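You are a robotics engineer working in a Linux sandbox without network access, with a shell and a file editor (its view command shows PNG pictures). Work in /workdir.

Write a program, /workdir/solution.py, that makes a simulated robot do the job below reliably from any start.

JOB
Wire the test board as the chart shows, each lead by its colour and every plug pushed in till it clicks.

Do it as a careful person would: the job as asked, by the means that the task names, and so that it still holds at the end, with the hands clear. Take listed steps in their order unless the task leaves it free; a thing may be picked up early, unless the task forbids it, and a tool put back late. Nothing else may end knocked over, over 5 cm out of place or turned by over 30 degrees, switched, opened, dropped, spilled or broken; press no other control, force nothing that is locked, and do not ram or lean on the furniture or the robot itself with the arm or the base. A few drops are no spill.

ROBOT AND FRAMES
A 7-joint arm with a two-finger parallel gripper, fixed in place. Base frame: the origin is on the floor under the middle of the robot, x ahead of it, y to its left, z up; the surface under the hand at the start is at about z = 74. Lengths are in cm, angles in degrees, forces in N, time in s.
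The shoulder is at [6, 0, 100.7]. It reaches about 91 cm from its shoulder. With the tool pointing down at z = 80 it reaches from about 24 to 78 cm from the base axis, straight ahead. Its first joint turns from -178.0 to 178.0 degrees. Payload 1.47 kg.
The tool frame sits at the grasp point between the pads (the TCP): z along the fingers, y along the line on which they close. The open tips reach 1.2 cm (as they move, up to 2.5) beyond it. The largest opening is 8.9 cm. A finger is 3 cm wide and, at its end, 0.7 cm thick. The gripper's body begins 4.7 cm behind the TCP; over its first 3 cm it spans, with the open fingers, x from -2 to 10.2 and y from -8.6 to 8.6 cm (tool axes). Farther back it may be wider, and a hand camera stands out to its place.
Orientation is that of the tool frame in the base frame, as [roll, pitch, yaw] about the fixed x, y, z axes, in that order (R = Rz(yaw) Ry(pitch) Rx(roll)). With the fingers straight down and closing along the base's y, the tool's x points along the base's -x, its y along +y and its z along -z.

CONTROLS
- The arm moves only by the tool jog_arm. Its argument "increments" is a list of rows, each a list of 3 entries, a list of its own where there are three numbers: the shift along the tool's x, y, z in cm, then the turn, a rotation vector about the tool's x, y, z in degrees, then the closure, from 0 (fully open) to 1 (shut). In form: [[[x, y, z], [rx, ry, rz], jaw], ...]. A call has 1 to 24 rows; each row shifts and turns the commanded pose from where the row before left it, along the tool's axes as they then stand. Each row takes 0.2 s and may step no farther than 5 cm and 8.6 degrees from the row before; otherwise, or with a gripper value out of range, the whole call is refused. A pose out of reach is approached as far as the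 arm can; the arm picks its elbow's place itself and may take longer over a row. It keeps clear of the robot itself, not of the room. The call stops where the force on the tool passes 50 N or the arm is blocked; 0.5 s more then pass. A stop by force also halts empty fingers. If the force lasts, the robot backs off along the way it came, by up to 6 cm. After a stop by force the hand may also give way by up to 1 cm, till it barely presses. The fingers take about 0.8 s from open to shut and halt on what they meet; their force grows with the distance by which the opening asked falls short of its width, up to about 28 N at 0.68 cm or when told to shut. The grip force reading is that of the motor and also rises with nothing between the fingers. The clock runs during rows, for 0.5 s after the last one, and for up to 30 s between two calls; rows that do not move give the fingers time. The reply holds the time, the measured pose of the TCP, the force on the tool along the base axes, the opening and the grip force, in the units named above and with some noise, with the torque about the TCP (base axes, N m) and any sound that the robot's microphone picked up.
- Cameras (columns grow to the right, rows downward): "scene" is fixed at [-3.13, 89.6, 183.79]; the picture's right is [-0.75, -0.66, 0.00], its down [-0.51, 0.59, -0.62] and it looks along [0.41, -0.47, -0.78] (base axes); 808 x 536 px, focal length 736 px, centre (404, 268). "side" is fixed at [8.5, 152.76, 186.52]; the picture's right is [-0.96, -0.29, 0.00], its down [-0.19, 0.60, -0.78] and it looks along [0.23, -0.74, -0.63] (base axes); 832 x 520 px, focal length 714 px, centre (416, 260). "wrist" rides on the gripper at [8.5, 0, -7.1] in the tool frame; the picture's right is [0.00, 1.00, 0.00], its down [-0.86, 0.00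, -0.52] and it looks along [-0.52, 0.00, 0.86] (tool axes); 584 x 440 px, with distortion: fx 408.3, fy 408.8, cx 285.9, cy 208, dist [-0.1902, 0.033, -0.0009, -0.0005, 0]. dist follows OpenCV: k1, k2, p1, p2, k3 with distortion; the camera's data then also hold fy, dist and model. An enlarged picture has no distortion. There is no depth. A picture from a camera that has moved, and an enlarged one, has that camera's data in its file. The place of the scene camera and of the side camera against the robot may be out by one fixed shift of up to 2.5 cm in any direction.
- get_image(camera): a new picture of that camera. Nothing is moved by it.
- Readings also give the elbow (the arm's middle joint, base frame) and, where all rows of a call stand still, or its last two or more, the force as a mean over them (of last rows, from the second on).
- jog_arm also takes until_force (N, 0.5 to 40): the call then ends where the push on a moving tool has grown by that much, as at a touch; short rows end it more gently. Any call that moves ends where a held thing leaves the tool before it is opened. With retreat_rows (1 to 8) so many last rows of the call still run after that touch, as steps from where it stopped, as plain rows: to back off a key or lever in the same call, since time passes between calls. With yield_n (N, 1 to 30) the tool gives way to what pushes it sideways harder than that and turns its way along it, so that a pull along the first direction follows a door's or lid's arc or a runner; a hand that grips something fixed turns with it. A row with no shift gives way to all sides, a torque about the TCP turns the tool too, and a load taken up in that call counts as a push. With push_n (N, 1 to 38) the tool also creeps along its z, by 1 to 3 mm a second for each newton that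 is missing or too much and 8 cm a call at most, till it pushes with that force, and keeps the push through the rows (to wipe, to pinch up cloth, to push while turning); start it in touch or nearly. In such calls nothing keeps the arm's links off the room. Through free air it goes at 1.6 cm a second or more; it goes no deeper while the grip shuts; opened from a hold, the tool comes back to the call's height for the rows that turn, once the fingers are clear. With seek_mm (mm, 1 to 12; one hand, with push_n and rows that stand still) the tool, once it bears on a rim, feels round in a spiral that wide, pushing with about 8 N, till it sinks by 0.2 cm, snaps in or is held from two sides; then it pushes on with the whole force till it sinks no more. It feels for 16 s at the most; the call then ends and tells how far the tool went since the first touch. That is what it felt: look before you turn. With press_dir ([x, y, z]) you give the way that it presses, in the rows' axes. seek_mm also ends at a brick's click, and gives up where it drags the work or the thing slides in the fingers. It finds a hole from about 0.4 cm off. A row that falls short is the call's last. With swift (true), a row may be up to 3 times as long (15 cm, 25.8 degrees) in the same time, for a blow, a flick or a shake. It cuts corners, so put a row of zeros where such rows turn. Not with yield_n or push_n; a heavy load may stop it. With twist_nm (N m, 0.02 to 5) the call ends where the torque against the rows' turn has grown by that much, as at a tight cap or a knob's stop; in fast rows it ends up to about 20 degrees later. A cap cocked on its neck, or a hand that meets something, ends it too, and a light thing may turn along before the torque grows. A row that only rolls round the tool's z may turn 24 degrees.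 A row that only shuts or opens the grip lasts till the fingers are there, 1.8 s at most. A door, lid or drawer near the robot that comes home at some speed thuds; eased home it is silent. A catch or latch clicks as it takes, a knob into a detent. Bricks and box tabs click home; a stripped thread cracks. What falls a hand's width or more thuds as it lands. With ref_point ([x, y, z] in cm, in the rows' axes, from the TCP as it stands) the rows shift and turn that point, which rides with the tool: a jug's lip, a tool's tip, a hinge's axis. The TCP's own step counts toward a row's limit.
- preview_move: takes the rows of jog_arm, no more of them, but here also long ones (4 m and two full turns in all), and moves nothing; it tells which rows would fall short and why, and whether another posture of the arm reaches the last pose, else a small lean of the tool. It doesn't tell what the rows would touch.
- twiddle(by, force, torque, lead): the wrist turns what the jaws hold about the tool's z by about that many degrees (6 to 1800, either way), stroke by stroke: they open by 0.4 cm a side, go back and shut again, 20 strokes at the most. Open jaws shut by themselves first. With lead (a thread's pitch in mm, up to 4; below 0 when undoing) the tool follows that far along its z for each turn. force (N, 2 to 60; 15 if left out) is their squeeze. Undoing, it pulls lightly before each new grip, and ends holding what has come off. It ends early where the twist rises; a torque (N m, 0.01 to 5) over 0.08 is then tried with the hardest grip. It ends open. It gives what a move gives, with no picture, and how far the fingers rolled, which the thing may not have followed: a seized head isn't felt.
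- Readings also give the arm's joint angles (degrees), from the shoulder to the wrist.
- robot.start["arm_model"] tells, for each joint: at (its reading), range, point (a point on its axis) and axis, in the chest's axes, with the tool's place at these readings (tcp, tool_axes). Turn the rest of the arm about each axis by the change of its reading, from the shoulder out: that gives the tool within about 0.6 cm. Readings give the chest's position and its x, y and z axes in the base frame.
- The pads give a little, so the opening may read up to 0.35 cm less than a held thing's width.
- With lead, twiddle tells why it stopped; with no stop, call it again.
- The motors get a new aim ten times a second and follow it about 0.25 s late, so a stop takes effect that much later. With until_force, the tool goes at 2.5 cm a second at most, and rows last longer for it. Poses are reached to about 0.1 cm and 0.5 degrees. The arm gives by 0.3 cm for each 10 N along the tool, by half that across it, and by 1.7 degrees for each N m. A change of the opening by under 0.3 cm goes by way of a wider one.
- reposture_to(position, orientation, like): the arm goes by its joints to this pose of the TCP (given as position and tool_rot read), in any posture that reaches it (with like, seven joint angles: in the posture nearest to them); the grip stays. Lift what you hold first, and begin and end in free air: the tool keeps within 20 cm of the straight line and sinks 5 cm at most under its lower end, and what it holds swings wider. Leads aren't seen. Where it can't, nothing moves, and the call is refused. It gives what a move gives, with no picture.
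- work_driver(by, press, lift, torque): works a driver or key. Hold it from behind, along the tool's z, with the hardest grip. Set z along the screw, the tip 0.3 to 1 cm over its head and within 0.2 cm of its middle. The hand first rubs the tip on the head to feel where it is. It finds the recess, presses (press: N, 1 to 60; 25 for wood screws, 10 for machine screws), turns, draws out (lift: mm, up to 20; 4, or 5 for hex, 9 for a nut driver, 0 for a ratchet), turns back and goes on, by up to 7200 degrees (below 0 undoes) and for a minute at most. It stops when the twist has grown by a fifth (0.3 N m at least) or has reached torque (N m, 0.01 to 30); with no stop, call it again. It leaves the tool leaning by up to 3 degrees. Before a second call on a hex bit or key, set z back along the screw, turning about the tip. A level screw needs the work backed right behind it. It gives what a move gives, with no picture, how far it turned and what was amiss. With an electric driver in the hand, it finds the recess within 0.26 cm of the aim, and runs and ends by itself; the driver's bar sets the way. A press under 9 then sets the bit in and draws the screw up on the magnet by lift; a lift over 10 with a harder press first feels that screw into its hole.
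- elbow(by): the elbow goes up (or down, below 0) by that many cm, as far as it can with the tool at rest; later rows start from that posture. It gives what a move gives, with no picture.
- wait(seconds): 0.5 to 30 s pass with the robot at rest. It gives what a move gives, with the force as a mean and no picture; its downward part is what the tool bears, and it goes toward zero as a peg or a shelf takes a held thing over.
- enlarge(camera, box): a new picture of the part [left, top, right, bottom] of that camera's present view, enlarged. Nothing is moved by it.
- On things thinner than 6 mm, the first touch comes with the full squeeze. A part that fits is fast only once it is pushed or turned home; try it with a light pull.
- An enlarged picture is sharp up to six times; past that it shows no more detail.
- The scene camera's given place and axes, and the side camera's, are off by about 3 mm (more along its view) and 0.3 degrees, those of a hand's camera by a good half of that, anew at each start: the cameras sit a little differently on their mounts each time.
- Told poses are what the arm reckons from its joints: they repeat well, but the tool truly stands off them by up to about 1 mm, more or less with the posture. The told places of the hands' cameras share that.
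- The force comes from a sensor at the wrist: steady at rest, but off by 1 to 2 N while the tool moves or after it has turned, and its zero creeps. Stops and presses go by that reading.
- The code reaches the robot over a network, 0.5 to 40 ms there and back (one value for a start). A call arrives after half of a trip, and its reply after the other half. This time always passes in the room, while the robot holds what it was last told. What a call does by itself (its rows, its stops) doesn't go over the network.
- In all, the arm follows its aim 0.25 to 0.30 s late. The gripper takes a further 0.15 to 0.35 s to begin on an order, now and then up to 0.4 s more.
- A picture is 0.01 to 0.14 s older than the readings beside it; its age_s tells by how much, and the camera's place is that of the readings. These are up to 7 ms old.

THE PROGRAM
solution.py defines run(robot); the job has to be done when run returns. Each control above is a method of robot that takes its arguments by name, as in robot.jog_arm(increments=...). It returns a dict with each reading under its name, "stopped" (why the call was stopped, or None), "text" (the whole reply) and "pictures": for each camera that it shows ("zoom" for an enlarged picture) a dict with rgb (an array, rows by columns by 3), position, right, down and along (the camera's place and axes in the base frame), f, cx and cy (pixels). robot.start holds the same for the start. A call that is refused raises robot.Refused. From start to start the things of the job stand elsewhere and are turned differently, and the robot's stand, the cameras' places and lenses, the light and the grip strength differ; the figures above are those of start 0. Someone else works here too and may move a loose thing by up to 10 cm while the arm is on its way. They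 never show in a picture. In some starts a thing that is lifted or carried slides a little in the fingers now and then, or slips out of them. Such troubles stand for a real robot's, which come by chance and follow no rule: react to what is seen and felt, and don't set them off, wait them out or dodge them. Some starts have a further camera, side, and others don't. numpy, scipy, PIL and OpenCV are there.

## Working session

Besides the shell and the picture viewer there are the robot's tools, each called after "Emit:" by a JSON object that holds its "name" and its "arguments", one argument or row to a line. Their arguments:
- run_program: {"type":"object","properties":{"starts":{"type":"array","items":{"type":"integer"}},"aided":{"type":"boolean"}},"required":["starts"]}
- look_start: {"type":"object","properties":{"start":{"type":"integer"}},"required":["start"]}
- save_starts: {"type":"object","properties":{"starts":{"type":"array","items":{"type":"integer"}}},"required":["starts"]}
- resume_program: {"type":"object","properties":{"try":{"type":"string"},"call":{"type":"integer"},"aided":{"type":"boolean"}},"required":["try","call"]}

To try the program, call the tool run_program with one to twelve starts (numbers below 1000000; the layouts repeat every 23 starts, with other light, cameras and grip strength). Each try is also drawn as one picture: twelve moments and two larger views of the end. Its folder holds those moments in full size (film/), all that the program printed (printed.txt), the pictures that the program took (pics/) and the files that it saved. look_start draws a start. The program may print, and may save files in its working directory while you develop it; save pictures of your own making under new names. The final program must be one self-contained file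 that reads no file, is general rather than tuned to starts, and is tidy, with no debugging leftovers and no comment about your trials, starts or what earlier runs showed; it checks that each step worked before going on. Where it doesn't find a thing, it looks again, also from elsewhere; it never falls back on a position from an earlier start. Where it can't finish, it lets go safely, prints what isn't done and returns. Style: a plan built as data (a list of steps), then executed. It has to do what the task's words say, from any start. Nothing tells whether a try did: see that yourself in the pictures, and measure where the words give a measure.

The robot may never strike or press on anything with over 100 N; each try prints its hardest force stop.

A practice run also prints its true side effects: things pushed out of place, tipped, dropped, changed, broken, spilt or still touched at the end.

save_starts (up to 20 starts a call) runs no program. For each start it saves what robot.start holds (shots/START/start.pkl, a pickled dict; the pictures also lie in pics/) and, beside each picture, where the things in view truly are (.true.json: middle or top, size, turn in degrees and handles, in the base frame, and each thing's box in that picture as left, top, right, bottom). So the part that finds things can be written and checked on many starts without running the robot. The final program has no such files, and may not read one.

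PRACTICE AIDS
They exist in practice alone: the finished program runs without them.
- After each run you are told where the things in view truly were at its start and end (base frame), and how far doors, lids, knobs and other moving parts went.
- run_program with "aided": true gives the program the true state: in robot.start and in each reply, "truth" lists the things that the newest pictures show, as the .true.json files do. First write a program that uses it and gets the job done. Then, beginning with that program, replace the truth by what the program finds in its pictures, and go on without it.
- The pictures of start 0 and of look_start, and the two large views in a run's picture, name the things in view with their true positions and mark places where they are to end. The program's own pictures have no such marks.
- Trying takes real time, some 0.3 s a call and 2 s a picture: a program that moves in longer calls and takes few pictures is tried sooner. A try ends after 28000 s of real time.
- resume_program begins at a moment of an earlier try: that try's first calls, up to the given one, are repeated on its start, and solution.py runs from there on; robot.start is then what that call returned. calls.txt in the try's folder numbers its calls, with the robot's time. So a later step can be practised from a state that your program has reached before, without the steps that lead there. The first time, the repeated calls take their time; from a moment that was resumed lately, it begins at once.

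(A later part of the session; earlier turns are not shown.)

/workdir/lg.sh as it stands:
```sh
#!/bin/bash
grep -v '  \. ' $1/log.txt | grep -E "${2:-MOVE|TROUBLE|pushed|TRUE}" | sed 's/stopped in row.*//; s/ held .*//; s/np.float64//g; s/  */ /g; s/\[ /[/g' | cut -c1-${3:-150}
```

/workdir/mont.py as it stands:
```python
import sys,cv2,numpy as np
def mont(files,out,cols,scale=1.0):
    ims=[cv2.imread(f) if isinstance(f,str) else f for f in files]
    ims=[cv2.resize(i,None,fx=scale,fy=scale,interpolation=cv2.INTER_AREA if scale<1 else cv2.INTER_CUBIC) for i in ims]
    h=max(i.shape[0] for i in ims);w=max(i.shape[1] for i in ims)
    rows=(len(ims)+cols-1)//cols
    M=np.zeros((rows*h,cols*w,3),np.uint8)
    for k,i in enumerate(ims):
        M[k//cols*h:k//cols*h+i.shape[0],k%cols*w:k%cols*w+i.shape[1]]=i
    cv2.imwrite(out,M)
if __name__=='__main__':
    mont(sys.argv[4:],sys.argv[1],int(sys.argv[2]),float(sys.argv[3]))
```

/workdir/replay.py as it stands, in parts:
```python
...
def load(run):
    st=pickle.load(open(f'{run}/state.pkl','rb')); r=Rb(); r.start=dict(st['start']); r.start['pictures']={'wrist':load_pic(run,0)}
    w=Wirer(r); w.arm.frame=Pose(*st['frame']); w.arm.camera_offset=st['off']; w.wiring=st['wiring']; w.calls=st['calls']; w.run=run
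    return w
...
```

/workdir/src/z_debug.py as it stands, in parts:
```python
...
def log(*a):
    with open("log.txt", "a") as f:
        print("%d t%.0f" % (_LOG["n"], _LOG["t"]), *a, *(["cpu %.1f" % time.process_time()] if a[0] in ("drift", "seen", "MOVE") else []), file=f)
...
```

Emit:
{"name": "run_program", "arguments": {
  "starts": [15,4,5,6],
  "aided": true
}}

```text
start 15: the program ran to its end; ended at 1289 s after 729 calls; force stops 0; side effects: none; picture: runs/016_start15/film.png
truly, at the start (base frame, cm): yellow lead middle [52.4, 5.8, 74.6]; yellow plug middle [65.7, 21.2, 74.9], turned -47.0 degrees; yellow plug middle [38.5, -9.2, 74.7], turned 137.0 degrees; white lead middle [58.8, 12.6, 74.4]; white plug middle [73.0, 27.4, 74.7], turned 151.0 degrees; white plug middle [44.8, -2.2, 75.3], turned -17.0 degrees; red lead middle [56.8, 1.0, 74.5]; red plug middle [75.2, 8.7, 75.0], turned 109.0 degrees; red plug middle [43.0, -13.2, 74.7], turned -32.0 degrees; green lead middle [63.1, 5.7, 74.3]; green plug middle [76.3, 21.3, 74.7], turned -123.0 degrees; green plug middle [50.3, -10.3, 74.7], turned -156.0 degrees; blue lead middle [62.8, -1.2, 74.3]; blue plug middle [77.8, 12.8, 74.7], turned 43.0 degrees; blue plug middle [47.9, -15.2, 74.7], turned -20.0 degrees; test board middle [70.7, -5.6, 81.5], turned -137.0 degrees
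truly, at the end (base frame, cm): yellow lead middle [60.7, 5.3, 76.8]; yellow plug middle [75.7, 6.6, 78.0], turned -139.0 degrees; yellow plug middle [58.6, -9.5, 78.0], turned 38.0 degrees; white lead middle [51.4, -3.3, 76.2]; white plug middle [65.9, -2.6, 78.0], turned -175.0 degrees; white plug middle [49.8, -17.8, 78.0], turned 36.0 degrees; red lead middle [68.8, 9.2, 77.1]; red plug middle [84.1, 14.5, 77.9], turned 40.0 degrees; red plug middle [68.7, 0.8, 77.6], turned 139.0 degrees; green lead middle [53.9, -1.3, 76.1]; green plug middle [62.6, -5.6, 78.1], turned 147.0 degrees; green plug middle [54.2, -13.6, 77.9], turned 114.0 degrees; blue lead middle [67.1, 8.5, 77.0]; blue plug middle [79.8, 10.4, 77.9], turned -92.0 degrees; blue plug middle [72.4, 3.5, 77.9], turned 96.0 degrees; pan buffer middle [96.3, 34.5, 75.5], turned 135.0 degrees
Starting over with the green lead: carrying was cut short: stopped in row 15: the force on the tool changed by as much as was asked; the commanded pose now lies on the row's line, as far along as the tool got
Starting over with the green lead: carrying was cut short: stopped in row 9: the force on the tool changed by as much as was asked; the commanded pose now lies on the row's line, as far along as the tool got
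Starting over with the green lead: carrying was cut short: stopped in row 19: the force on the tool changed by as much as was asked; the commanded pose now lies on the row's line, as far along as the tool got
Starting over with the green lead: the fingers shut to 0.32 cm on the green plug
Starting over with the green lead: the fingers met something beside the plug
Starting over with the green lead: the fingers met something beside the plug
Starting over with the green lead: the green plug is not where it was seen
Starting over with the green lead: the fingers met something beside the plug
Starting over with the green lead: carrying was cut short: stopped in row 16: the force on the tool changed by as much as was asked; the commanded pose now lies on the row's line, as far along as the tool got
The board is wired as the chart shows.

start 4: the program ran to its end; ended at 704 s after 386 calls; force stops 0; side effects: none; picture: runs/016_start4/film.png
truly, at the start (base frame, cm): yellow lead middle [44.0, 34.7, 74.3]; yellow plug middle [43.8, 55.2, 74.7], turned -95.0 degrees; yellow plug middle [44.2, 14.2, 74.7], turned -78.0 degrees; white lead middle [49.5, 27.5, 74.3]; white plug middle [48.9, 48.0, 74.7], turned -86.0 degrees; white plug middle [50.1, 7.1, 74.7], turned -94.0 degrees; red lead middle [55.3, 19.3, 74.3]; red plug middle [52.8, 39.7, 74.7], turned -82.0 degrees; red plug middle [57.8, -1.0, 74.7], turned -90.0 degrees; green lead middle [60.2, 39.7, 74.4]; green plug middle [62.8, 59.9, 74.7], turned -59.0 degrees; green plug middle [61.1, 19.4, 74.7], turned -81.0 degrees; blue lead middle [60.8, 30.5, 74.3]; blue plug middle [62.3, 50.9, 74.7], turned -131.0 degrees; blue plug middle [59.5, 10.1, 74.7], turned -92.0 degrees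; test board middle [69.6, 26.2, 81.5], turned -89.0 degrees
truly, at the end (base frame, cm): yellow lead middle [54.9, 26.0, 76.8]; yellow plug middle [63.9, 38.0, 78.1], turned -177.0 degrees; yellow plug middle [64.4, 14.4, 78.0], turned 33.0 degrees; white lead middle [55.0, 13.2, 76.3]; white plug middle [64.2, 24.5, 78.0], turned -85.0 degrees; white plug middle [64.7, 2.5, 78.0], turned 138.0 degrees; red lead middle [54.2, 39.1, 76.2]; red plug middle [63.6, 49.6, 78.0], turned -117.0 degrees; red plug middle [64.1, 29.0, 78.1], turned 61.0 degrees; green lead middle [55.3, 17.4, 75.8]; green plug middle [64.3, 20.1, 78.0], turned 88.0 degrees; green plug middle [64.6, 8.5, 78.0], turned -147.0 degrees; blue lead middle [57.5, 32.5, 76.8]; blue plug middle [63.8, 43.5, 78.0], turned -73.0 degrees; blue plug middle [64.0, 33.4, 78.0], turned 95.0 degrees; cool pack middle [65.2, -18.5, 74.8], turned -90.0 degrees
The board is wired as the chart shows.

start 5: the program crashed; ended at 1301 s after 699 calls; force stops 0; side effects: tb yellow lead b is still touched; picture: runs/016_start5/film.png
truly, at the start (base frame, cm): yellow lead middle [40.2, 13.4, 74.3]; yellow plug middle [39.1, 33.9, 74.7], turned -93.0 degrees; yellow plug middle [41.2, -7.0, 74.7], turned -76.0 degrees; white lead middle [43.8, 21.5, 74.3]; white plug middle [44.9, 41.9, 74.7], turned -91.0 degrees; white plug middle [42.8, 1.1, 74.7], turned -99.0 degrees; red lead middle [50.3, 27.9, 74.3]; red plug middle [50.9, 48.4, 74.7], turned -92.0 degrees; red plug middle [49.6, 7.5, 74.7], turned -97.0 degrees; green lead middle [53.1, 14.7, 74.3]; green plug middle [53.7, 35.1, 74.7], turned -90.0 degrees; green plug middle [52.5, -5.8, 74.7], turned -98.0 degrees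; blue lead middle [56.8, 14.5, 74.3]; blue plug middle [56.8, 35.0, 74.7], turned -105.0 degrees; blue plug middle [56.8, -6.0, 74.7], turned -82.0 degrees; test board middle [64.2, 16.3, 81.5], turned -90.0 degrees
truly, at the end (base frame, cm): yellow lead middle [50.0, 13.6, 78.3]; yellow plug middle [58.7, 28.1, 78.0], turned -83.0 degrees; yellow plug middle [55.5, 4.7, 80.8], turned -1.0 degrees; white lead middle [49.5, 4.6, 75.8]; white plug middle [58.8, 14.8, 77.9], turned -10.0 degrees; white plug middle [58.8, -7.3, 77.9], turned 135.0 degrees; red lead middle [50.9, 26.1, 76.6]; red plug middle [58.8, 39.8, 78.0], turned -64.0 degrees; red plug middle [58.8, 19.3, 77.9], turned 126.0 degrees; green lead middle [50.0, 8.2, 76.5]; green plug middle [58.8, 10.5, 78.0], turned 94.0 degrees; green plug middle [58.8, -1.3, 77.9], turned -172.0 degrees; blue lead middle [49.3, 20.8, 75.3]; blue plug middle [58.8, 33.9, 78.0], turned -38.0 degrees; blue plug middle [51.9, 1.6, 74.7], turned -161.0 degrees; test board middle [64.3, 16.3, 81.5], turned -90.0 degrees
Starting over with the green lead: the fingers met something beside the plug
Starting over with the blue lead: the fingers met something beside the plug
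Starting over with the blue lead: the fingers met something beside the plug
Starting over with the blue lead: the fingers met something beside the plug
Starting over with the yellow lead: the fingers met something beside the plug
Starting over with the yellow lead: the fingers met something beside the plug
Starting over with the yellow lead: the fingers met something beside the plug
Starting over with the yellow lead: the fingers met something beside the plug
Starting over with the yellow lead: the fingers met something beside the plug
Starting over with the yellow lead: the fingers met something beside the plug
Starting over with the yellow lead: the fingers met something beside the plug
Starting over with the blue lead: the fingers met something beside the plug
dev time cap

start 6: the program ran to its end; ended at 715 s after 385 calls; force stops 0; side effects: none; picture: runs/016_start6/film.png
truly, at the start (base frame, cm): yellow lead middle [38.6, 13.4, 74.3]; yellow plug middle [38.5, 33.9, 74.7], turned -95.0 degrees; yellow plug middle [38.8, -7.1, 74.7], turned -78.0 degrees; white lead middle [45.4, 26.0, 74.3]; white plug middle [45.9, 46.4, 74.7], turned -89.0 degrees; white plug middle [46.8, 5.6, 74.7], turned -86.0 degrees; red lead middle [50.3, 9.5, 74.3]; red plug middle [48.5, 29.9, 74.7], turned -55.0 degrees; red plug middle [53.2, -10.7, 74.7], turned -88.0 degrees; green lead middle [57.7, 24.9, 74.3]; green plug middle [57.2, 45.4, 74.7], turned -86.0 degrees; green plug middle [58.3, 4.5, 74.7], turned -95.0 degrees; blue lead middle [56.5, 14.1, 74.3]; blue plug middle [55.4, 34.6, 74.7], turned -104.0 degrees; blue plug middle [57.5, -6.3, 74.7], turned -78.0 degrees; cool pack middle [60.2, -28.5, 74.8], turned -90.0 degrees
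truly, at the end (base frame, cm): yellow lead middle [50.4, 17.6, 76.5]; yellow plug middle [59.5, 29.5, 78.0], turned 96.0 degrees; yellow plug middle [59.8, 5.9, 78.0], turned -13.0 degrees; white lead middle [50.3, 4.8, 76.6]; white plug middle [59.7, 16.0, 78.1], turned -147.0 degrees; white plug middle [59.9, -6.1, 78.0], turned -85.0 degrees; red lead middle [51.4, 27.5, 76.7]; red plug middle [59.4, 41.0, 78.0], turned -60.0 degrees; red plug middle [59.6, 20.4, 77.9], turned 126.0 degrees; green lead middle [50.9, 9.5, 76.1]; green plug middle [59.7, 11.6, 78.0], turned 101.0 degrees; green plug middle [59.8, 0.0, 78.0], turned -159.0 degrees; blue lead middle [51.2, 25.2, 76.5]; blue plug middle [59.4, 35.0, 78.0], turned 73.0 degrees; blue plug middle [59.6, 24.9, 78.0], turned 96.0 degrees; pan buffer middle [53.7, 62.5, 75.5], turned 180.0 degrees
Starting over with the white lead: carrying was cut short: stopped in row 5: the force on the tool changed by as much as was asked; the commanded pose now lies on the row's line, as far along as the tool got
The board is wired as the chart shows.
```

```bash
cd /workdir; sed -i 's/ held \.\*\/\/;/ held .*\/\/; s\/ tool \\[[^]]*\\]\/\/;/' lg.sh; ./lg.sh runs/016_start5 "MOVE|TROUBLE" 110 | cut -d' ' -f1,2,4- ; ./lg.sh runs/016_start5 "drift" 70 | sed -n '1p;5p;10p;20p'
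```

```text
22 t37 blue [-3.46 -22.2 0.69] None None cost 4.14 o 0.0 slide 0.0 lean 0 roll -35
41 t77 blue [-3.34 18. 0.69] None None cost 4.30 o 0.0 slide 0.0 lean 0 roll -35
60 t116 red [-9.33 31.92 0.7 ] SCALE None cost 0.03 o 2.8 slide 0.0 lean 20 roll 0
89 t170 red [-10.48 -10.18 0.7 ] C None cost 3.98 o 2.8 slide 0.0 lean 12 roll 7
119 t229 white [-17.58 -15.21 0.7 ] LAMP None cost 0.68 o 2.1 slide 0.0 lean 20 roll -0
150 t288 white [-17.43 8.65 0.7 ] D None cost 0.38 o 2.1 slide 0.0 lean 20 roll 0
181 t351 yellow [-21.12 17.6 0.7 ] A None cost 0.04 o 2.8 slide 0.0 lean 20 roll 0
211 t408 yellow [-19.21 -19.59 0.69] VALVES None cost 0.03 o 2.8 slide 0.0 lean 20 roll 0
241 t470 green [-11.11 -21.58 0.69] DOOR None cost 4.78 o 2.8 slide -5.5 lean 20 roll 0
248 t488 the fingers met something beside the plug
262 t507 green [-11.14 -21.64 0.7 ] DOOR None cost 4.15 o 2.8 slide -4.0 lean 12 roll 0
293 t562 green [-11.97 14.9 0.7 ] E None cost 0.36 o 2.8 slide 0.0 lean 20 roll -0
323 t617 blue [-8.99 22.1 0.7 ] READER None cost 2.55 o 2.8 slide -4.0 lean 20 roll -0
353 t667 blue [-8.7 -15.18 0.7 ] B None cost 5.44 o 2.1 slide 5.5 lean 12 roll -7
360 t684 the fingers met something beside the plug
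374 t704 blue [-8.71 -15.17 0.7 ] B None cost 5.51 o 2.1 slide 5.5 lean 12 roll -7
381 t721 the fingers met something beside the plug
395 t740 blue [-8.65 -15.12 0.69] B None cost 4.79 o 2.1 slide 4.0 lean 12 roll 0
402 t755 the fingers met something beside the plug
416 t773 yellow [-7.18 -15.87 1.9 ] VALVES None cost 2.70 o 2.8 slide 5.5 lean 13 roll -7
423 t792 the fingers met something beside the plug
437 t810 yellow [-5.1 -16.45 0.71] VALVES None cost 3.94 o 2.1 slide 0.0 lean 12 roll -7
443 t825 the fingers met something beside the plug
461 t845 yellow [-5.05 -16.4 0.99] VALVES None cost 3.85 o 2.1 slide 0.0 lean 10 roll -7
467 t861 the fingers met something beside the plug
481 t878 yellow [-4.82 -16.38 0.71] VALVES None cost 3.06 o 2.1 slide 0.0 lean 12 roll -7
487 t892 the fingers met something beside the plug
501 t910 yellow [-4.8 -16.38 0.71] VALVES None cost 3.17 o 2.1 slide 0.0 lean 12 roll -7
507 t924 the fingers met something beside the plug
521 t942 yellow [-4.79 -16.41 0.7 ] VALVES None cost 3.14 o 2.1 slide 0.0 lean 12 roll -7
527 t956 the fingers met something beside the plug
541 t973 yellow [-4.78 -16.4 0.7 ] VALVES None cost 3.19 o 2.1 slide 0.0 lean 12 roll -0
547 t987 the fingers met something beside the plug
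561 t1005 green [-1.92 -17.87 2.45] DOOR None cost 5.23 o 2.8 slide 0.0 lean 19 roll 0
604 t1111 yellow [-3.75 -16.18 0.92] VALVES None cost 0.34 o 2.8 slide 0.0 lean 7 roll -0
639 t1183 green [-10.03 -26. 0.7 ] DOOR None cost 0.11 o 2.8 slide 0.0 lean 20 roll -0
668 t1241 blue [-8. -14.55 0.7 ] B None cost 4.25 o 2.1 slide 4.0 lean 12 roll -7
675 t1259 the fingers met something beside the plug
689 t1278 yellow [-4.22 -13.69 0.71] VALVES None cost 0.15 o 2.8 slide 0.0 lean 12 roll 0
22 t37 drift 7 [0.01 0.1 -0. ] -0.15 cpu 8.1
119 t229 drift 9 [0.06 0.05 -0. ] -0.09 cpu 45.4
262 t507 drift 9 [0.06 0.02 -0. ] -0.19 cpu 82.2
501 t910 drift 9 [0.08 0.05 -0. ] -0.16 cpu 140.4
```

```bash
cd /workdir && ./lg.sh runs/016_start15 "MOVE|TROUBLE" 110 | cut -d' ' -f1,2,4- ; ./lg.sh runs/016_start15 "pushed" 70;  ./lg.sh runs/016_start15 "drift" 70 | sed -n '1p;5p;10p;20p'
```

```text
22 t27 blue [-4.52 17.72 0.7 ] None None cost 3.62 o 0.0 slide 0.0 lean 0 roll -35
41 t64 red [-3.39 13.13 0.69] None None cost 3.84 o 0.0 slide 0.0 lean 0 roll -15
60 t98 blue [-10.41 17.32 0.7 ] READER None cost 2.63 o 2.1 slide 0.0 lean 12 roll 0
98 t193 blue [-8.34 22.47 0.7 ] READER None cost 0.73 o 2.1 slide 0.0 lean 12 roll 0
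127 t241 blue [-5.09 -16.29 0.7 ] None None cost 3.54 o 0.0 slide 0.0 lean 0 roll 15
146 t270 red [-6.55 14.39 0.69] SCALE None cost 0.76 o 2.1 slide 0.0 lean 20 roll -0
177 t321 blue [-7.53 -13.11 0.7 ] B None cost 1.37 o 2.1 slide 0.0 lean 12 roll -7
207 t372 red [-15.15 -7.55 0.69] C None cost 4.86 o 2.1 slide 0.0 lean 12 roll -7
236 t420 green [-10.99 -13.81 0.69] DOOR None cost 0.03 o 2.8 slide 0.0 lean 20 roll 0
266 t469 green [-13.22 15.66 0.7 ] E None cost 5.58 o 2.1 slide 2.5 lean 20 roll 0
279 t503 carrying was cut short: 
295 t524 green [-7.3 -0.33 2.86] E None cost 2.59 o 2.8 slide -4.0 lean 19 roll 7
305 t546 carrying was cut short: 
321 t565 green [-7.12 0.72 1.4 ] E None cost 2.97 o 2.1 slide -4.0 lean 12 roll 7
361 t664 green [-9.14 10.68 1.06] E None cost 0.38 o 2.8 slide 0.0 lean 17 roll -7
385 t733 carrying was cut short: 
401 t753 green [-7.16 1.77 1.43] E None cost 4.07 o 2.8 slide 5.4 lean 9 roll 7
409 t774 the fingers shut to 0.32 cm on the green plug
423 t791 green [-4.42 3.92 1.53] E None cost 4.60 o 2.8 slide 5.5 lean 15 roll 0
430 t810 the fingers met something beside the plug
444 t826 yellow [-18.94 14.77 0.71] A None cost 0.25 o 2.8 slide 0.0 lean 20 roll 0
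478 t886 green [-1.59 -16.32 3.1 ] None None cost 6.51 o 2.1 slide 0.0 lean 3 roll -19
484 t902 the fingers met something beside the plug
498 t919 yellow [-15.38 -20.86 0.7 ] VALVES None cost 0.03 o 2.8 slide 0.0 lean 20 roll 0
527 t967 white [-16.95 -11.97 0.7 ] LAMP None cost 0.03 o 2.8 slide 0.0 lean 20 roll 0
557 t1018 white [-17.12 10.51 0.7 ] D None cost 1.83 o 2.8 slide 0.0 lean 12 roll 0
606 t1099 green [-1.6 -16.36 3.16] None None cost 7.56 o 2.1 slide 0.0 lean 2 roll -19
610 t1110 the green plug is not where it was seen
654 t1176 green [-2.73 3.34 1.34] E None cost 8.24 o 2.1 slide 0.0 lean 24 roll 0
660 t1189 the fingers met something beside the plug
674 t1205 green [-2.96 3.87 1.52] E None cost 7.27 o 2.8 slide 0.0 lean 23 roll 0
684 t1225 carrying was cut short: 
700 t1243 green [-7.75 1.39 1.1 ] E None cost 4.54 o 2.8 slide 0.0 lean 16 roll 0
75 t146 pushed [-0.34 0.01 0.1 ] [] roll -0
81 t170 pushed [-0.37 0.07 0.1 ] [] roll -0
113 t226 pushed [0.13 -0.04 0.13] ['snap'] roll -0
163 t307 pushed [0.19 -0.09 0.23] ['snap'] roll 14
193 t357 pushed [0.04 -0.03 0.21] ['snap'] roll -0
222 t405 pushed [0.14 -0.04 0.19] ['snap'] roll -0
252 t452 pushed [-0.02 0.02 0.21] ['snap'] roll -0
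337 t616 pushed [-0.02 -0.12 0.83] [] roll -0
343 t634 pushed [0.14 0.01 0.93] [] roll -0
377 t703 pushed [-0.1 -0.02 0.34] [] roll -0
383 t726 pushed [-0.01 -0.11 0.29] [] roll -0
460 t866 pushed [0.14 -0.03 -0.15] ['snap'] roll -0
513 t951 pushed [0.08 -0.03 0.15] ['snap'] roll -0
543 t1003 pushed [0.02 -0.09 0.13] ['snap'] roll -0
573 t1055 pushed [0.31 -0.03 0.23] ['snap'] roll -0
715 t1274 pushed [0. 0.01 0.16] ['snap'] roll -0
22 t27 drift 10 [0.04 -0.02 0. ] -0.21 cpu 7.0
127 t241 drift 10 [0.08 -0. 0. ] -0.15 cpu 43.3
266 t469 drift 10 [0.06 0. 0. ] -0.09 cpu 78.1
557 t1018 drift 10 [0.08 -0.05 0. ] -0.16 cpu 148.0
```

```bash
cd /workdir && cat > seg.sh <<'E'
#!/bin/bash
awk -v a=$2 -v b=$3 '$1>=a && $1<=b' runs/$1/log.txt | grep -vE 'option|SCENE|seat scores|drift| repo ' | sed "s/np.float64//g; s/ q \[[^]]*\]//; s/  */ /g; s/\[ /[/g; s/{'until_force': /u/; s/{'push_n': /p/; s/}//; s/jog_ //; s/stopped in row/sr/; s/: the force on the tool changed.*/ F/" | cut -c1-${4:-150}
E
chmod +x seg.sh; ./seg.sh 016_start15 60 83 190; ./seg.sh 016_start15 266 345 190 | grep -v ' \. [1-3] \[' 
```

```text
60 t98 seen 0 clicked 0 empty [] popped False unseen { cpu 32.8
60 t98 MOVE blue [-10.41 17.32 0.7 ] READER None cost 2.63 o 2.1 slide 0.0 tool [-10.13 16.42 3.22] lean 12 roll 0 held [0.38 -0.15 2.66] cpu 33.4
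62 t112 . 4 [-9.98 15.75 8.15] F [0.0, -0.3, -0.3] o 2.08 
63 t113 . 3 [-10.05 15.67 6.62] F [-0.4, -0.3, 0.1] o 2.08 
64 t113 FIT near blue shift [-0.01 -0.1 -0.02] turn [-0. 0.01 -0.48] support 52 1.3129324281252293
65 t114 . 2 [-10.04 15.98 5.19] F [-0.4, 0.2, 0.1] o 2.08 
66 t116 . 9 u3.0 [-9.98 16.45 3.29] F [-0.2, -0.1, -0.1] o 2.08 
67 t118 . 1 [-9.98 16.45 3.3 ] F [-0.5, 0.0, 0.0] o 1.4 
68 t118 TRUE in hand blue [-0.09 -0.27 -0.04] 90 [1.4, 1.4, 5.0] o 1.4
69 t121 . 13 u6.0 [-9.71 14.35 9.03] F [0.1, 0.0, -0.2] o 1.4 
70 t124 . 13 u6.0 [-5.92 17.66 9.13] F [0.0, 0.1, 0.0] o 1.4 
71 t126 . 5 u6.0 [-5.41 17.57 6.83] F [0.1, -0.1, 0.2] o 1.4 
72 t126 TRUE in hand blue [-0.16 -0.02 -0.07] 90 [1.4, 1.4, 5.0] o 1.4
73 t127 . 3 u6.0 [-4.1 17.6 6.61] F [0.1, 0.0, -0.3] o 1.4 
74 t129 . 8 u4.0 [-3.27 17.56 6.63] F [0.0, -0.2, 0.6] o 1.4 sr 6 F
74 t129 touch [-0.86 -0.04 0.06]
75 t146 . 3 p17.0 [-2.75 17.61 6.67] F [-5.6, 6.3, 0.5] o 1.4 
75 t146 pushed [-0.34 0.01 0.1 ] [] roll -0
76 t148 . 6 [-3.54 17.41 6.6 ] F [0.1, 0.4, -0.6] o 1.4 
77 t149 . 4 u6.0 [-5.5 17.68 6.97] F [-0.1, -0.1, 0.1] o 1.4 
78 t149 TRUE in hand blue [-0.13 -0.04 -0.01] 90 [1.4, 1.4, 5.0] o 1.4
79 t150 . 3 u6.0 [-4.05 17.57 6.7 ] F [0.2, -0.1, -0.1] o 1.4 
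80 t152 . 8 u4.0 [-3.08 17.56 6.71] F [0.6, 0.1, -0.8] o 1.4 sr 7 F
80 t152 touch [-0.67 -0.04 0.14]
81 t170 . 3 p21.0 [-2.77 17.67 6.67] F [-11.7, 3.1, 10.4] o 1.4 
81 t170 pushed [-0.37 0.07 0.1 ] [] roll -0
82 t171 . 6 [-3.68 17.61 5.99] F [-0.3, -0.1, 1.7] o 1.4 
83 t176 . 13 u6.0 [-8.17 20.96 5.79] F [0.0, 0.0, -0.4] o 1.4 
266 t469 seen 5 clicked 5 empty [] popped False unseen { cpu 83.0
266 t469 MOVE green [-13.22 15.66 0.7 ] E None cost 5.58 o 2.1 slide 2.5 tool [-13.42 14.48 2.88] lean 20 roll 0 held [0.37 -0. 2.46] cpu 83.1
268 t480 . 5 [-13.62 13.3 7.72] F [-0.3, -0.3, -0.2] o 2.08 
270 t481 FIT near green shift [-0.03 -0.09 -0.02] turn [0. 0.09 0.34] support 46 1.2091027674019428
271 t483 . 5 [-13.77 11.28 4.85] F [-0.2, -0.3, -0.3] o 2.08 
272 t485 . 9 u3.0 [-13.75 12.02 3.23] F [-0.4, -0.2, 0.9] o 2.08 sr 9 F
274 t488 . 7 u3.0 [-13.37 14.43 3.3 ] F [0.3, -0.3, 0.3] o 2.08 
276 t489 TRUE in hand green [-0.01 0.09 -0.04] 90 [1.4, 1.4, 5.0] o 1.4
277 t494 . 20 u6.0 [-14.02 10.49 9.14] F [0.3, -0.2, -0.2] o 1.4 
278 t499 . 24 u6.0 [-9.77 1.51 9.2 ] F [1.3, 0.2, -0.2] o 1.4 
279 t503 . 20 u6.0 [-7.42 -2.94 9.28] F [4.1, 1.8, -0.8] o 1.4 sr 15 F
279 t503 TROUBLE carrying was cut short: sr 15 F
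280 t504 . 4 u6.0 [-8.76 -2.81 9.34] F [8.8, 0.7, -1.9] o 1.4 
281 t507 . 18 u3.0 [-8.74 -2.65 6.4 ] F [3.6, 0.7, 0.2] o 1.4 sr 11 F
295 t524 seen 5 clicked 5 empty [] popped False unseen { cpu 89.1
295 t524 MOVE green [-7.3 -0.33 2.86] E None cost 2.59 o 2.8 slide -4.0 tool [-9.08 -0.34 4.62] lean 19 roll 7 held [1.09 -0. 2.26] cpu 89.4
297 t534 . 4 [-10.31 -0.64 9.4 ] F [-0.4, 0.6, -0.2] o 2.81 
299 t536 FIT near green shift [-0.03 -0.13 -0.01] turn [0. 0.1 -1.87] support 53 1.3129324281252293
300 t537 . 6 [-5.84 -1.08 6.55] F [-0.8, 0.7, -0.3] o 2.81 
301 t540 . 9 u3.0 [-5.12 -0.84 4.58] F [0.1, -0.1, 0.1] o 2.81 
302 t542 . 11 u3.0 [-9. -0.41 4.55] F [0.6, -1.2, 0.2] o 2.81 
304 t544 TRUE in hand green [-0.4 0. -1.01] 73 [1.4, 1.4, 5.0] o 1.43
305 t546 . 10 u6.0 [-10.51 -0.34 7.3 ] F [0.4, -0.2, -0.4] o 1.43 sr 9 F
305 t546 TROUBLE carrying was cut short: sr 9 F
306 t547 . 1 u6.0 [-10.46 -0.36 7.29] F [0.1, -0.6, -0.2] o 1.43 
307 t550 . 12 u3.0 [-10.37 -0.3 3.78] F [0.5, -0.7, 1.0] o 1.43 sr 11 F
310 t553 . 4 [-11.73 -0.67 19.92] F [0.1, 0.2, -0.7] o 2.48 
321 t565 seen 5 clicked 5 empty [] popped False unseen { cpu 95.4
321 t565 MOVE green [-7.12 0.72 1.4 ] E None cost 2.97 o 2.1 slide -4.0 tool [-8.06 0.69 2.96] lean 12 roll 7 held [0.58 -0. 1.73] cpu 95.7
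323 t576 . 5 [-8.89 0.39 7.87] F [0.2, 0.6, 0.5] o 2.08 
325 t577 FIT near green shift [0.03 -0.11 -0.01] turn [0.01 0.09 -0.13] support 55 1.310426162461069
326 t579 . 7 [-4.6 -0.29 4.86] F [0.1, 0.3, 0.0] o 2.08 
327 t581 . 8 u3.0 [-4.14 -0.11 2.96] F [-0.1, -0.2, 0.0] o 2.08 
328 t584 . 11 u3.0 [-8.1 0.57 3. ] F [0.1, -0.6, 0.2] o 2.08 
330 t585 TRUE in hand green [-0.43 -0.05 -0.09] 66 [1.4, 1.4, 5.0] o 1.4
331 t588 . 13 u6.0 [-10.82 0.97 8.07] F [2.4, -2.7, -1.8] o 1.4 
332 t593 . 20 u6.0 [-6.29 -5.93 8.01] F [0.5, 0.5, 0.0] o 1.4 
333 t594 . 5 u6.0 [-5.65 -5.97 5.71] F [0.1, 0.2, 0.0] o 1.4 
334 t594 TRUE in hand green [-0.48 0.04 -0.09] 74 [1.4, 1.4, 5.0] o 1.4
335 t596 . 3 u6.0 [-4.37 -6.05 5.43] F [0.1, 0.5, -0.1] o 1.4 
336 t598 . 8 u4.0 [-3.09 -5.87 5.37] F [0.2, 1.2, -0.2] o 1.4 sr 8 F
336 t598 touch [-0.4 0.13 -0.06]
337 t616 . 3 p17.0 [-2.7 -6.12 6.26] F [-1.7, 10.2, 1.3] o 1.4 
337 t616 pushed [-0.02 -0.12 0.83] [] roll -0
338 t617 . 6 [-3.53 -6.78 6.15] F [0.8, 0.3, -0.3] o 1.4 
339 t619 . 5 u6.0 [-5.72 -5.97 5.75] F [0.3, 0.1, 0.1] o 1.4 
340 t619 TRUE in hand green [-0.48 -0.03 -0.13] 74 [1.4, 1.4, 5.0] o 1.4
341 t620 . 3 u6.0 [-4.39 -5.99 5.63] F [0.0, 0.5, -0.2] o 1.4 
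342 t623 . 9 u4.0 [-3.07 -6.01 5.72] F [-0.3, 0.7, -0.3] o 1.4 sr 9 F
342 t623 touch [-0.39 -0.01 0.29]
343 t634 . 3 p21.0 [-2.54 -5.99 6.36] F [-0.3, 1.2, -0.2] o 1.4 sr 3: it sank and bears again, or is held from two sides; the commanded pose is now the measured o
343 t634 pushed [0.14 0.01 0.93] [] roll -0
344 t636 . 6 [-4.04 -5.97 6.3 ] F [0.3, 0.0, 0.1] o 1.4 
345 t642 . 24 u6.0 [-7.29 3.53 6.32] F [0.3, -0.4, -0.7] o 1.4 
```

```bash
cd /workdir && ls runs/016_start15/fit* | tr '\n' ' ' | sed 's/runs.016_start15.//g'; python3 mont.py v/a.png 4 0.5 runs/016_start15/fit_0{64,68,73,79}*.jpg runs/016_start15/fit_{270,275,299,304,325,330,335,341}*.jpg 2>&1 | tail -1
```

```text
fit_064_near.jpg fit_068_hand.jpg fit_072_hand.jpg fit_078_hand.jpg fit_102_near.jpg fit_106_hand.jpg fit_110_hand.jpg fit_150_near.jpg fit_155_hand.jpg fit_160_hand.jpg fit_181_near.jpg fit_185_hand.jpg fit_190_hand.jpg fit_211_near.jpg fit_215_hand.jpg fit_219_hand.jpg fit_240_near.jpg fit_244_hand.jpg fit_249_hand.jpg fit_270_near.jpg fit_276_hand.jpg fit_299_near.jpg fit_304_hand.jpg fit_325_near.jpg fit_330_hand.jpg fit_334_hand.jpg fit_340_hand.jpg fit_365_near.jpg fit_369_hand.jpg fit_374_hand.jpg fit_380_hand.jpg fit_405_near.jpg fit_427_near.jpg fit_448_near.jpg fit_452_hand.jpg fit_457_hand.jpg fit_482_near.jpg fit_502_near.jpg fit_506_hand.jpg fit_510_hand.jpg fit_531_near.jpg fit_535_hand.jpg fit_540_hand.jpg fit_561_near.jpg fit_565_hand.jpg fit_570_hand.jpg fit_610_near.jpg fit_658_near.jpg fit_678_near.jpg fit_683_hand.jpg fit_704_near.jpg fit_708_hand.jpg fit_712_hand.jpg 
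```

```bash
cd /workdir && cat mont.py | head -20; R=runs/016_start15; python3 mont.py v/a.png 4 0.5 $R/fit_0{64,68,72,78}*.jpg $R/fit_{270,276,299,304,325,330,334,374}*.jpg; python3 mont.py v/b.png 2 0.75 $R/scene_{266,295,321,361}.jpg; grep -h '^75 \|^81 \|^337 ' $R/calls.txt; python3 - <<'E'
import pickle
st=pickle.load(open('/workdir/runs/016_start15/state.pkl','rb'))
for k in (75,81,337,343,113): print(k,{a:b for a,b in st['calls'][k].items() if a not in ('truth','joint angles','chest axes','chest position','elbow')})
E
```

```text
import sys,cv2,numpy as np
def mont(files,out,cols,scale=1.0):
    ims=[cv2.imread(f) if isinstance(f,str) else f for f in files]
    ims=[cv2.resize(i,None,fx=scale,fy=scale,interpolation=cv2.INTER_AREA if scale<1 else cv2.INTER_CUBIC) for i in ims]
    h=max(i.shape[0] for i in ims);w=max(i.shape[1] for i in ims)
    rows=(len(ims)+cols-1)//cols
    M=np.zeros((rows*h,cols*w,3),np.uint8)
    for k,i in enumerate(ims):
        M[k//cols*h:k//cols*h+i.shape[0],k%cols*w:k%cols*w+i.shape[1]]=i
    cv2.imwrite(out,M)
if __name__=='__main__':
    mont(sys.argv[4:],sys.argv[1],int(sys.argv[2]),float(sys.argv[3]))
75 145.9 s jog_arm
81 169.5 s jog_arm
337 615.5 s jog_arm
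75 {'stopped': None, 'time': 145.9, 'position': [79.04, 11.44, 80.73], 'tool_rot': [177.6, -10.7, -45.7], 'contact_force': [-5.6, 6.3, 0.5], 'mean force': [-5.82, 6.18, 0.57], 'ft_torque': [0.14, 0.18, -0.01], 'opening': 1.4, 'grasp_force': 28.1, 'out of reach, approached as far as the arm can': 'row 3 (row 3: the arm is stretched; short by 0.0 cm and 0.0 degrees)', "joints allow a turn about the tool's z of": [110.0, -230.0], 'the tool went since the first touch': [0.21, -0.18, 0.02]}
81 {'stopped': None, 'time': 169.5, 'position': [79.07, 11.5, 80.73], 'tool_rot': [177.3, -11.5, -46.5], 'contact_force': [-11.7, 3.1, 10.4], 'mean force': [-7.84, 4.34, 5.56], 'ft_torque': [-0.12, 0.04, -0.18], 'opening': 1.4, 'grasp_force': 27.4, 'out of reach, approached as far as the arm can': 'row 3 (row 3: the arm is stretched; short by 0.0 cm and 0.0 degrees)', "joints allow a turn about the tool's z of": [0.0, -10.0], 'the tool went since the first touch': [0.19, -0.04, -0.07]}
337 {'stopped': None, 'time': 615.5, 'position': [61.8, -4.87, 80.32], 'tool_rot': [-179.6, -18.6, -46.3], 'contact_force': [-1.7, 10.2, 1.3], 'mean force': [-4.73, 6.21, 0.33], 'ft_torque': [0.13, 0.04, 0.1], 'opening': 1.4, 'grasp_force': 28.1, "joints allow a turn about the tool's z of": [170.0, -260.0], 'the tool went since the first touch': [0.08, -0.41, 0.82]}
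343 {'stopped': 'stopped in row 3: it sank and bears again, or is held from two sides; the commanded pose is now the measured one', 'time': 633.8, 'position': [62.01, -4.89, 80.42], 'tool_rot': [178.3, -16.0, -47.1], 'contact_force': [-0.3, 1.2, -0.2], 'mean force': [-5.89, 7.55, 1.73], 'ft_torque': [-0.06, -0.01, -0.02], 'opening': 1.4, 'grasp_force': 27.4, "joints allow a turn about the tool's z of": [170.0, -260.0], 'the tool went since the first touch': [0.36, -0.39, 0.67], 'stopped in row 3': 'it sank and bears again, or is held from two sides; the commanded pose is now the measured one'}
113 {'stopped': 'stopped in row 3: it sank and bears again, or is held from two sides; the commanded pose is now the measured one', 'time': 225.9, 'position': [79.3, 11.1, 80.26], 'tool_rot': [178.7, -9.8, -46.1], 'contact_force': [-0.4, -1.2, 0.7], 'mean force': [-7.21, 3.73, 1.67], 'ft_torque': [0.02, 0.02, -0.02], 'opening': 1.4, 'grasp_force': 27.5, "joints allow a turn about the tool's z of": [120.0, -240.0], 'the tool went since the first touch': [0.51, -0.52, 0.09], 'heard': 'snap', 'stopped in row 3': 'it sank and bears again, or is held from two sides; the commanded pose is now the measured one'}
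```

View /workdir/v/a.png

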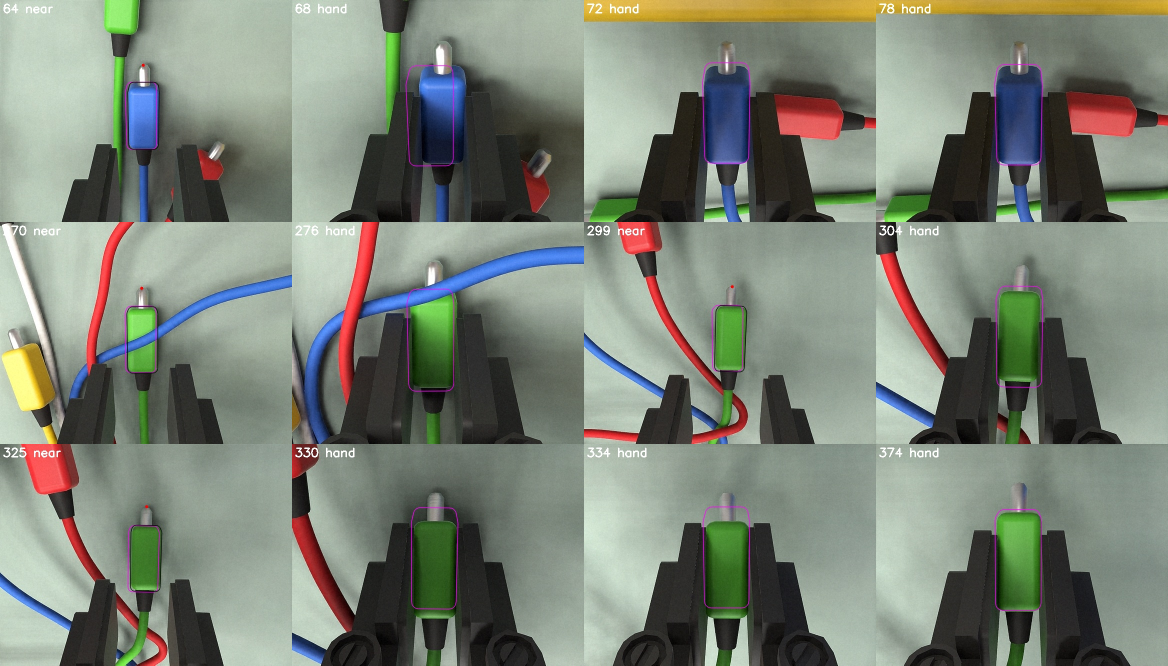

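View /workdir/v/b.png

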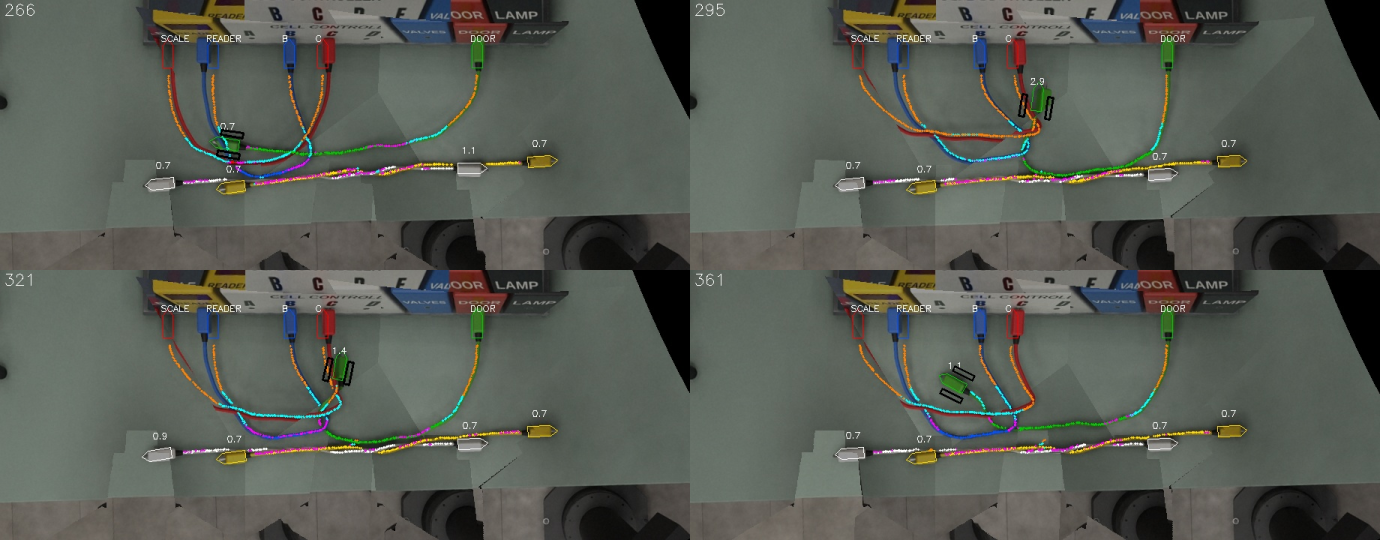

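```bash
cd /workdir && R=runs/016_start5; python3 mont.py v/b.png 2 0.75 $R/scene_{241,353,395,416,481,561}.jpg; python3 mont.py v/a.png 4 0.5 $R/fit_{245,357,399,485}*.jpg; ./seg.sh 016_start5 395 404; ./seg.sh 016_start5 485 489;  grep -E '^(75|113|163) .* \. ' runs/016_start15/log.txt | grep -o 'q \[[^]]*\]'; for s in 4 6; do ./lg.sh runs/016_start$s "MOVE|TROUBLE" 110 | cut -d' ' -f1,2,4- | grep -E '46\.|cut|slide -?[1-9]'; done
```

```text
395 t740 seen 9 clicked 9 empty [] popped False unseen { cpu 111.9
395 t740 MOVE blue [-8.65 -15.12 0.69] B None cost 4.79 o 2.1 slide 4.0 tool [-8.83 -14.21 2.77] lean 12 roll 0 held [0.47 0.15 2.22] cpu 112.0
397 t747 . 5 [-9.03 -13.6 7.7 ] F [-0.1, 0.0, -0.4] o 2.07 
398 t748 . 3 [-9.07 -13.47 6.18] F [0.1, 0.3, -0.2] o 2.07 
399 t748 FIT near blue shift [0.23 -0.01 -0.01] turn [0.05 -0. 0.04] support 44 1.1807751946716631
400 t750 . 6 [-10.31 -10.3 4.74] F [0.2, 0.2, -0.2] o 2.07 
401 t753 . 9 u3.0 [-10.21 -10.66 2.75] F [0.1, 0.0, 0.1] o 2.07 
402 t755 . 10 u3.0 [-9.58 -12.32 2.74] F [-0.7, 0.7, -0.2] o 2.07 sr 6 F
402 t755 TROUBLE the fingers met something beside the plug
403 t756 . 1 [-9.54 -12.24 2.87] F [1.0, 2.0, 0.0] o 2.52 
404 t757 . 3 [-9.78 -11.61 6.23] F [2.7, 1.0, -1.3] o 2.52 
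485 t889 FIT near yellow shift [-0.15 -0.11 -0.01] turn [-0.02 0.02 1.43] support 48 1.289261239150789
486 t890 . 2 [-6.08 -15.36 5.02] F [0.7, 1.1, 2.6] o 2.07 
487 t892 . 9 u3.0 [-5.96 -15.49 4.61] F [0.4, 0.7, 3.3] o 2.07 sr 5 F
487 t892 TROUBLE the fingers met something beside the plug
488 t893 . 1 [-5.98 -15.47 4.61] F [1.0, 0.9, 2.7] o 2.58 
489 t894 . 3 [-6.69 -14.91 7.9 ] F [0.0, -0.1, 0.0] o 2.58 
q [ 17  75 -22  28  12  75  55]
q [ 16  74 -18  30   9  73  56]
q [ 24  68 -24  49  18  47  56]
150 t280 green [-11.52 17.71 0.7 ] E None cost 2.99 o 2.8 slide -2.5 lean 20 roll 0
308 t575 carrying was cut short: 
324 t596 white [-15.02 -12.12 0.7 ] LAMP None cost 2.99 o 2.1 slide -4.0 lean 28 roll 0
```

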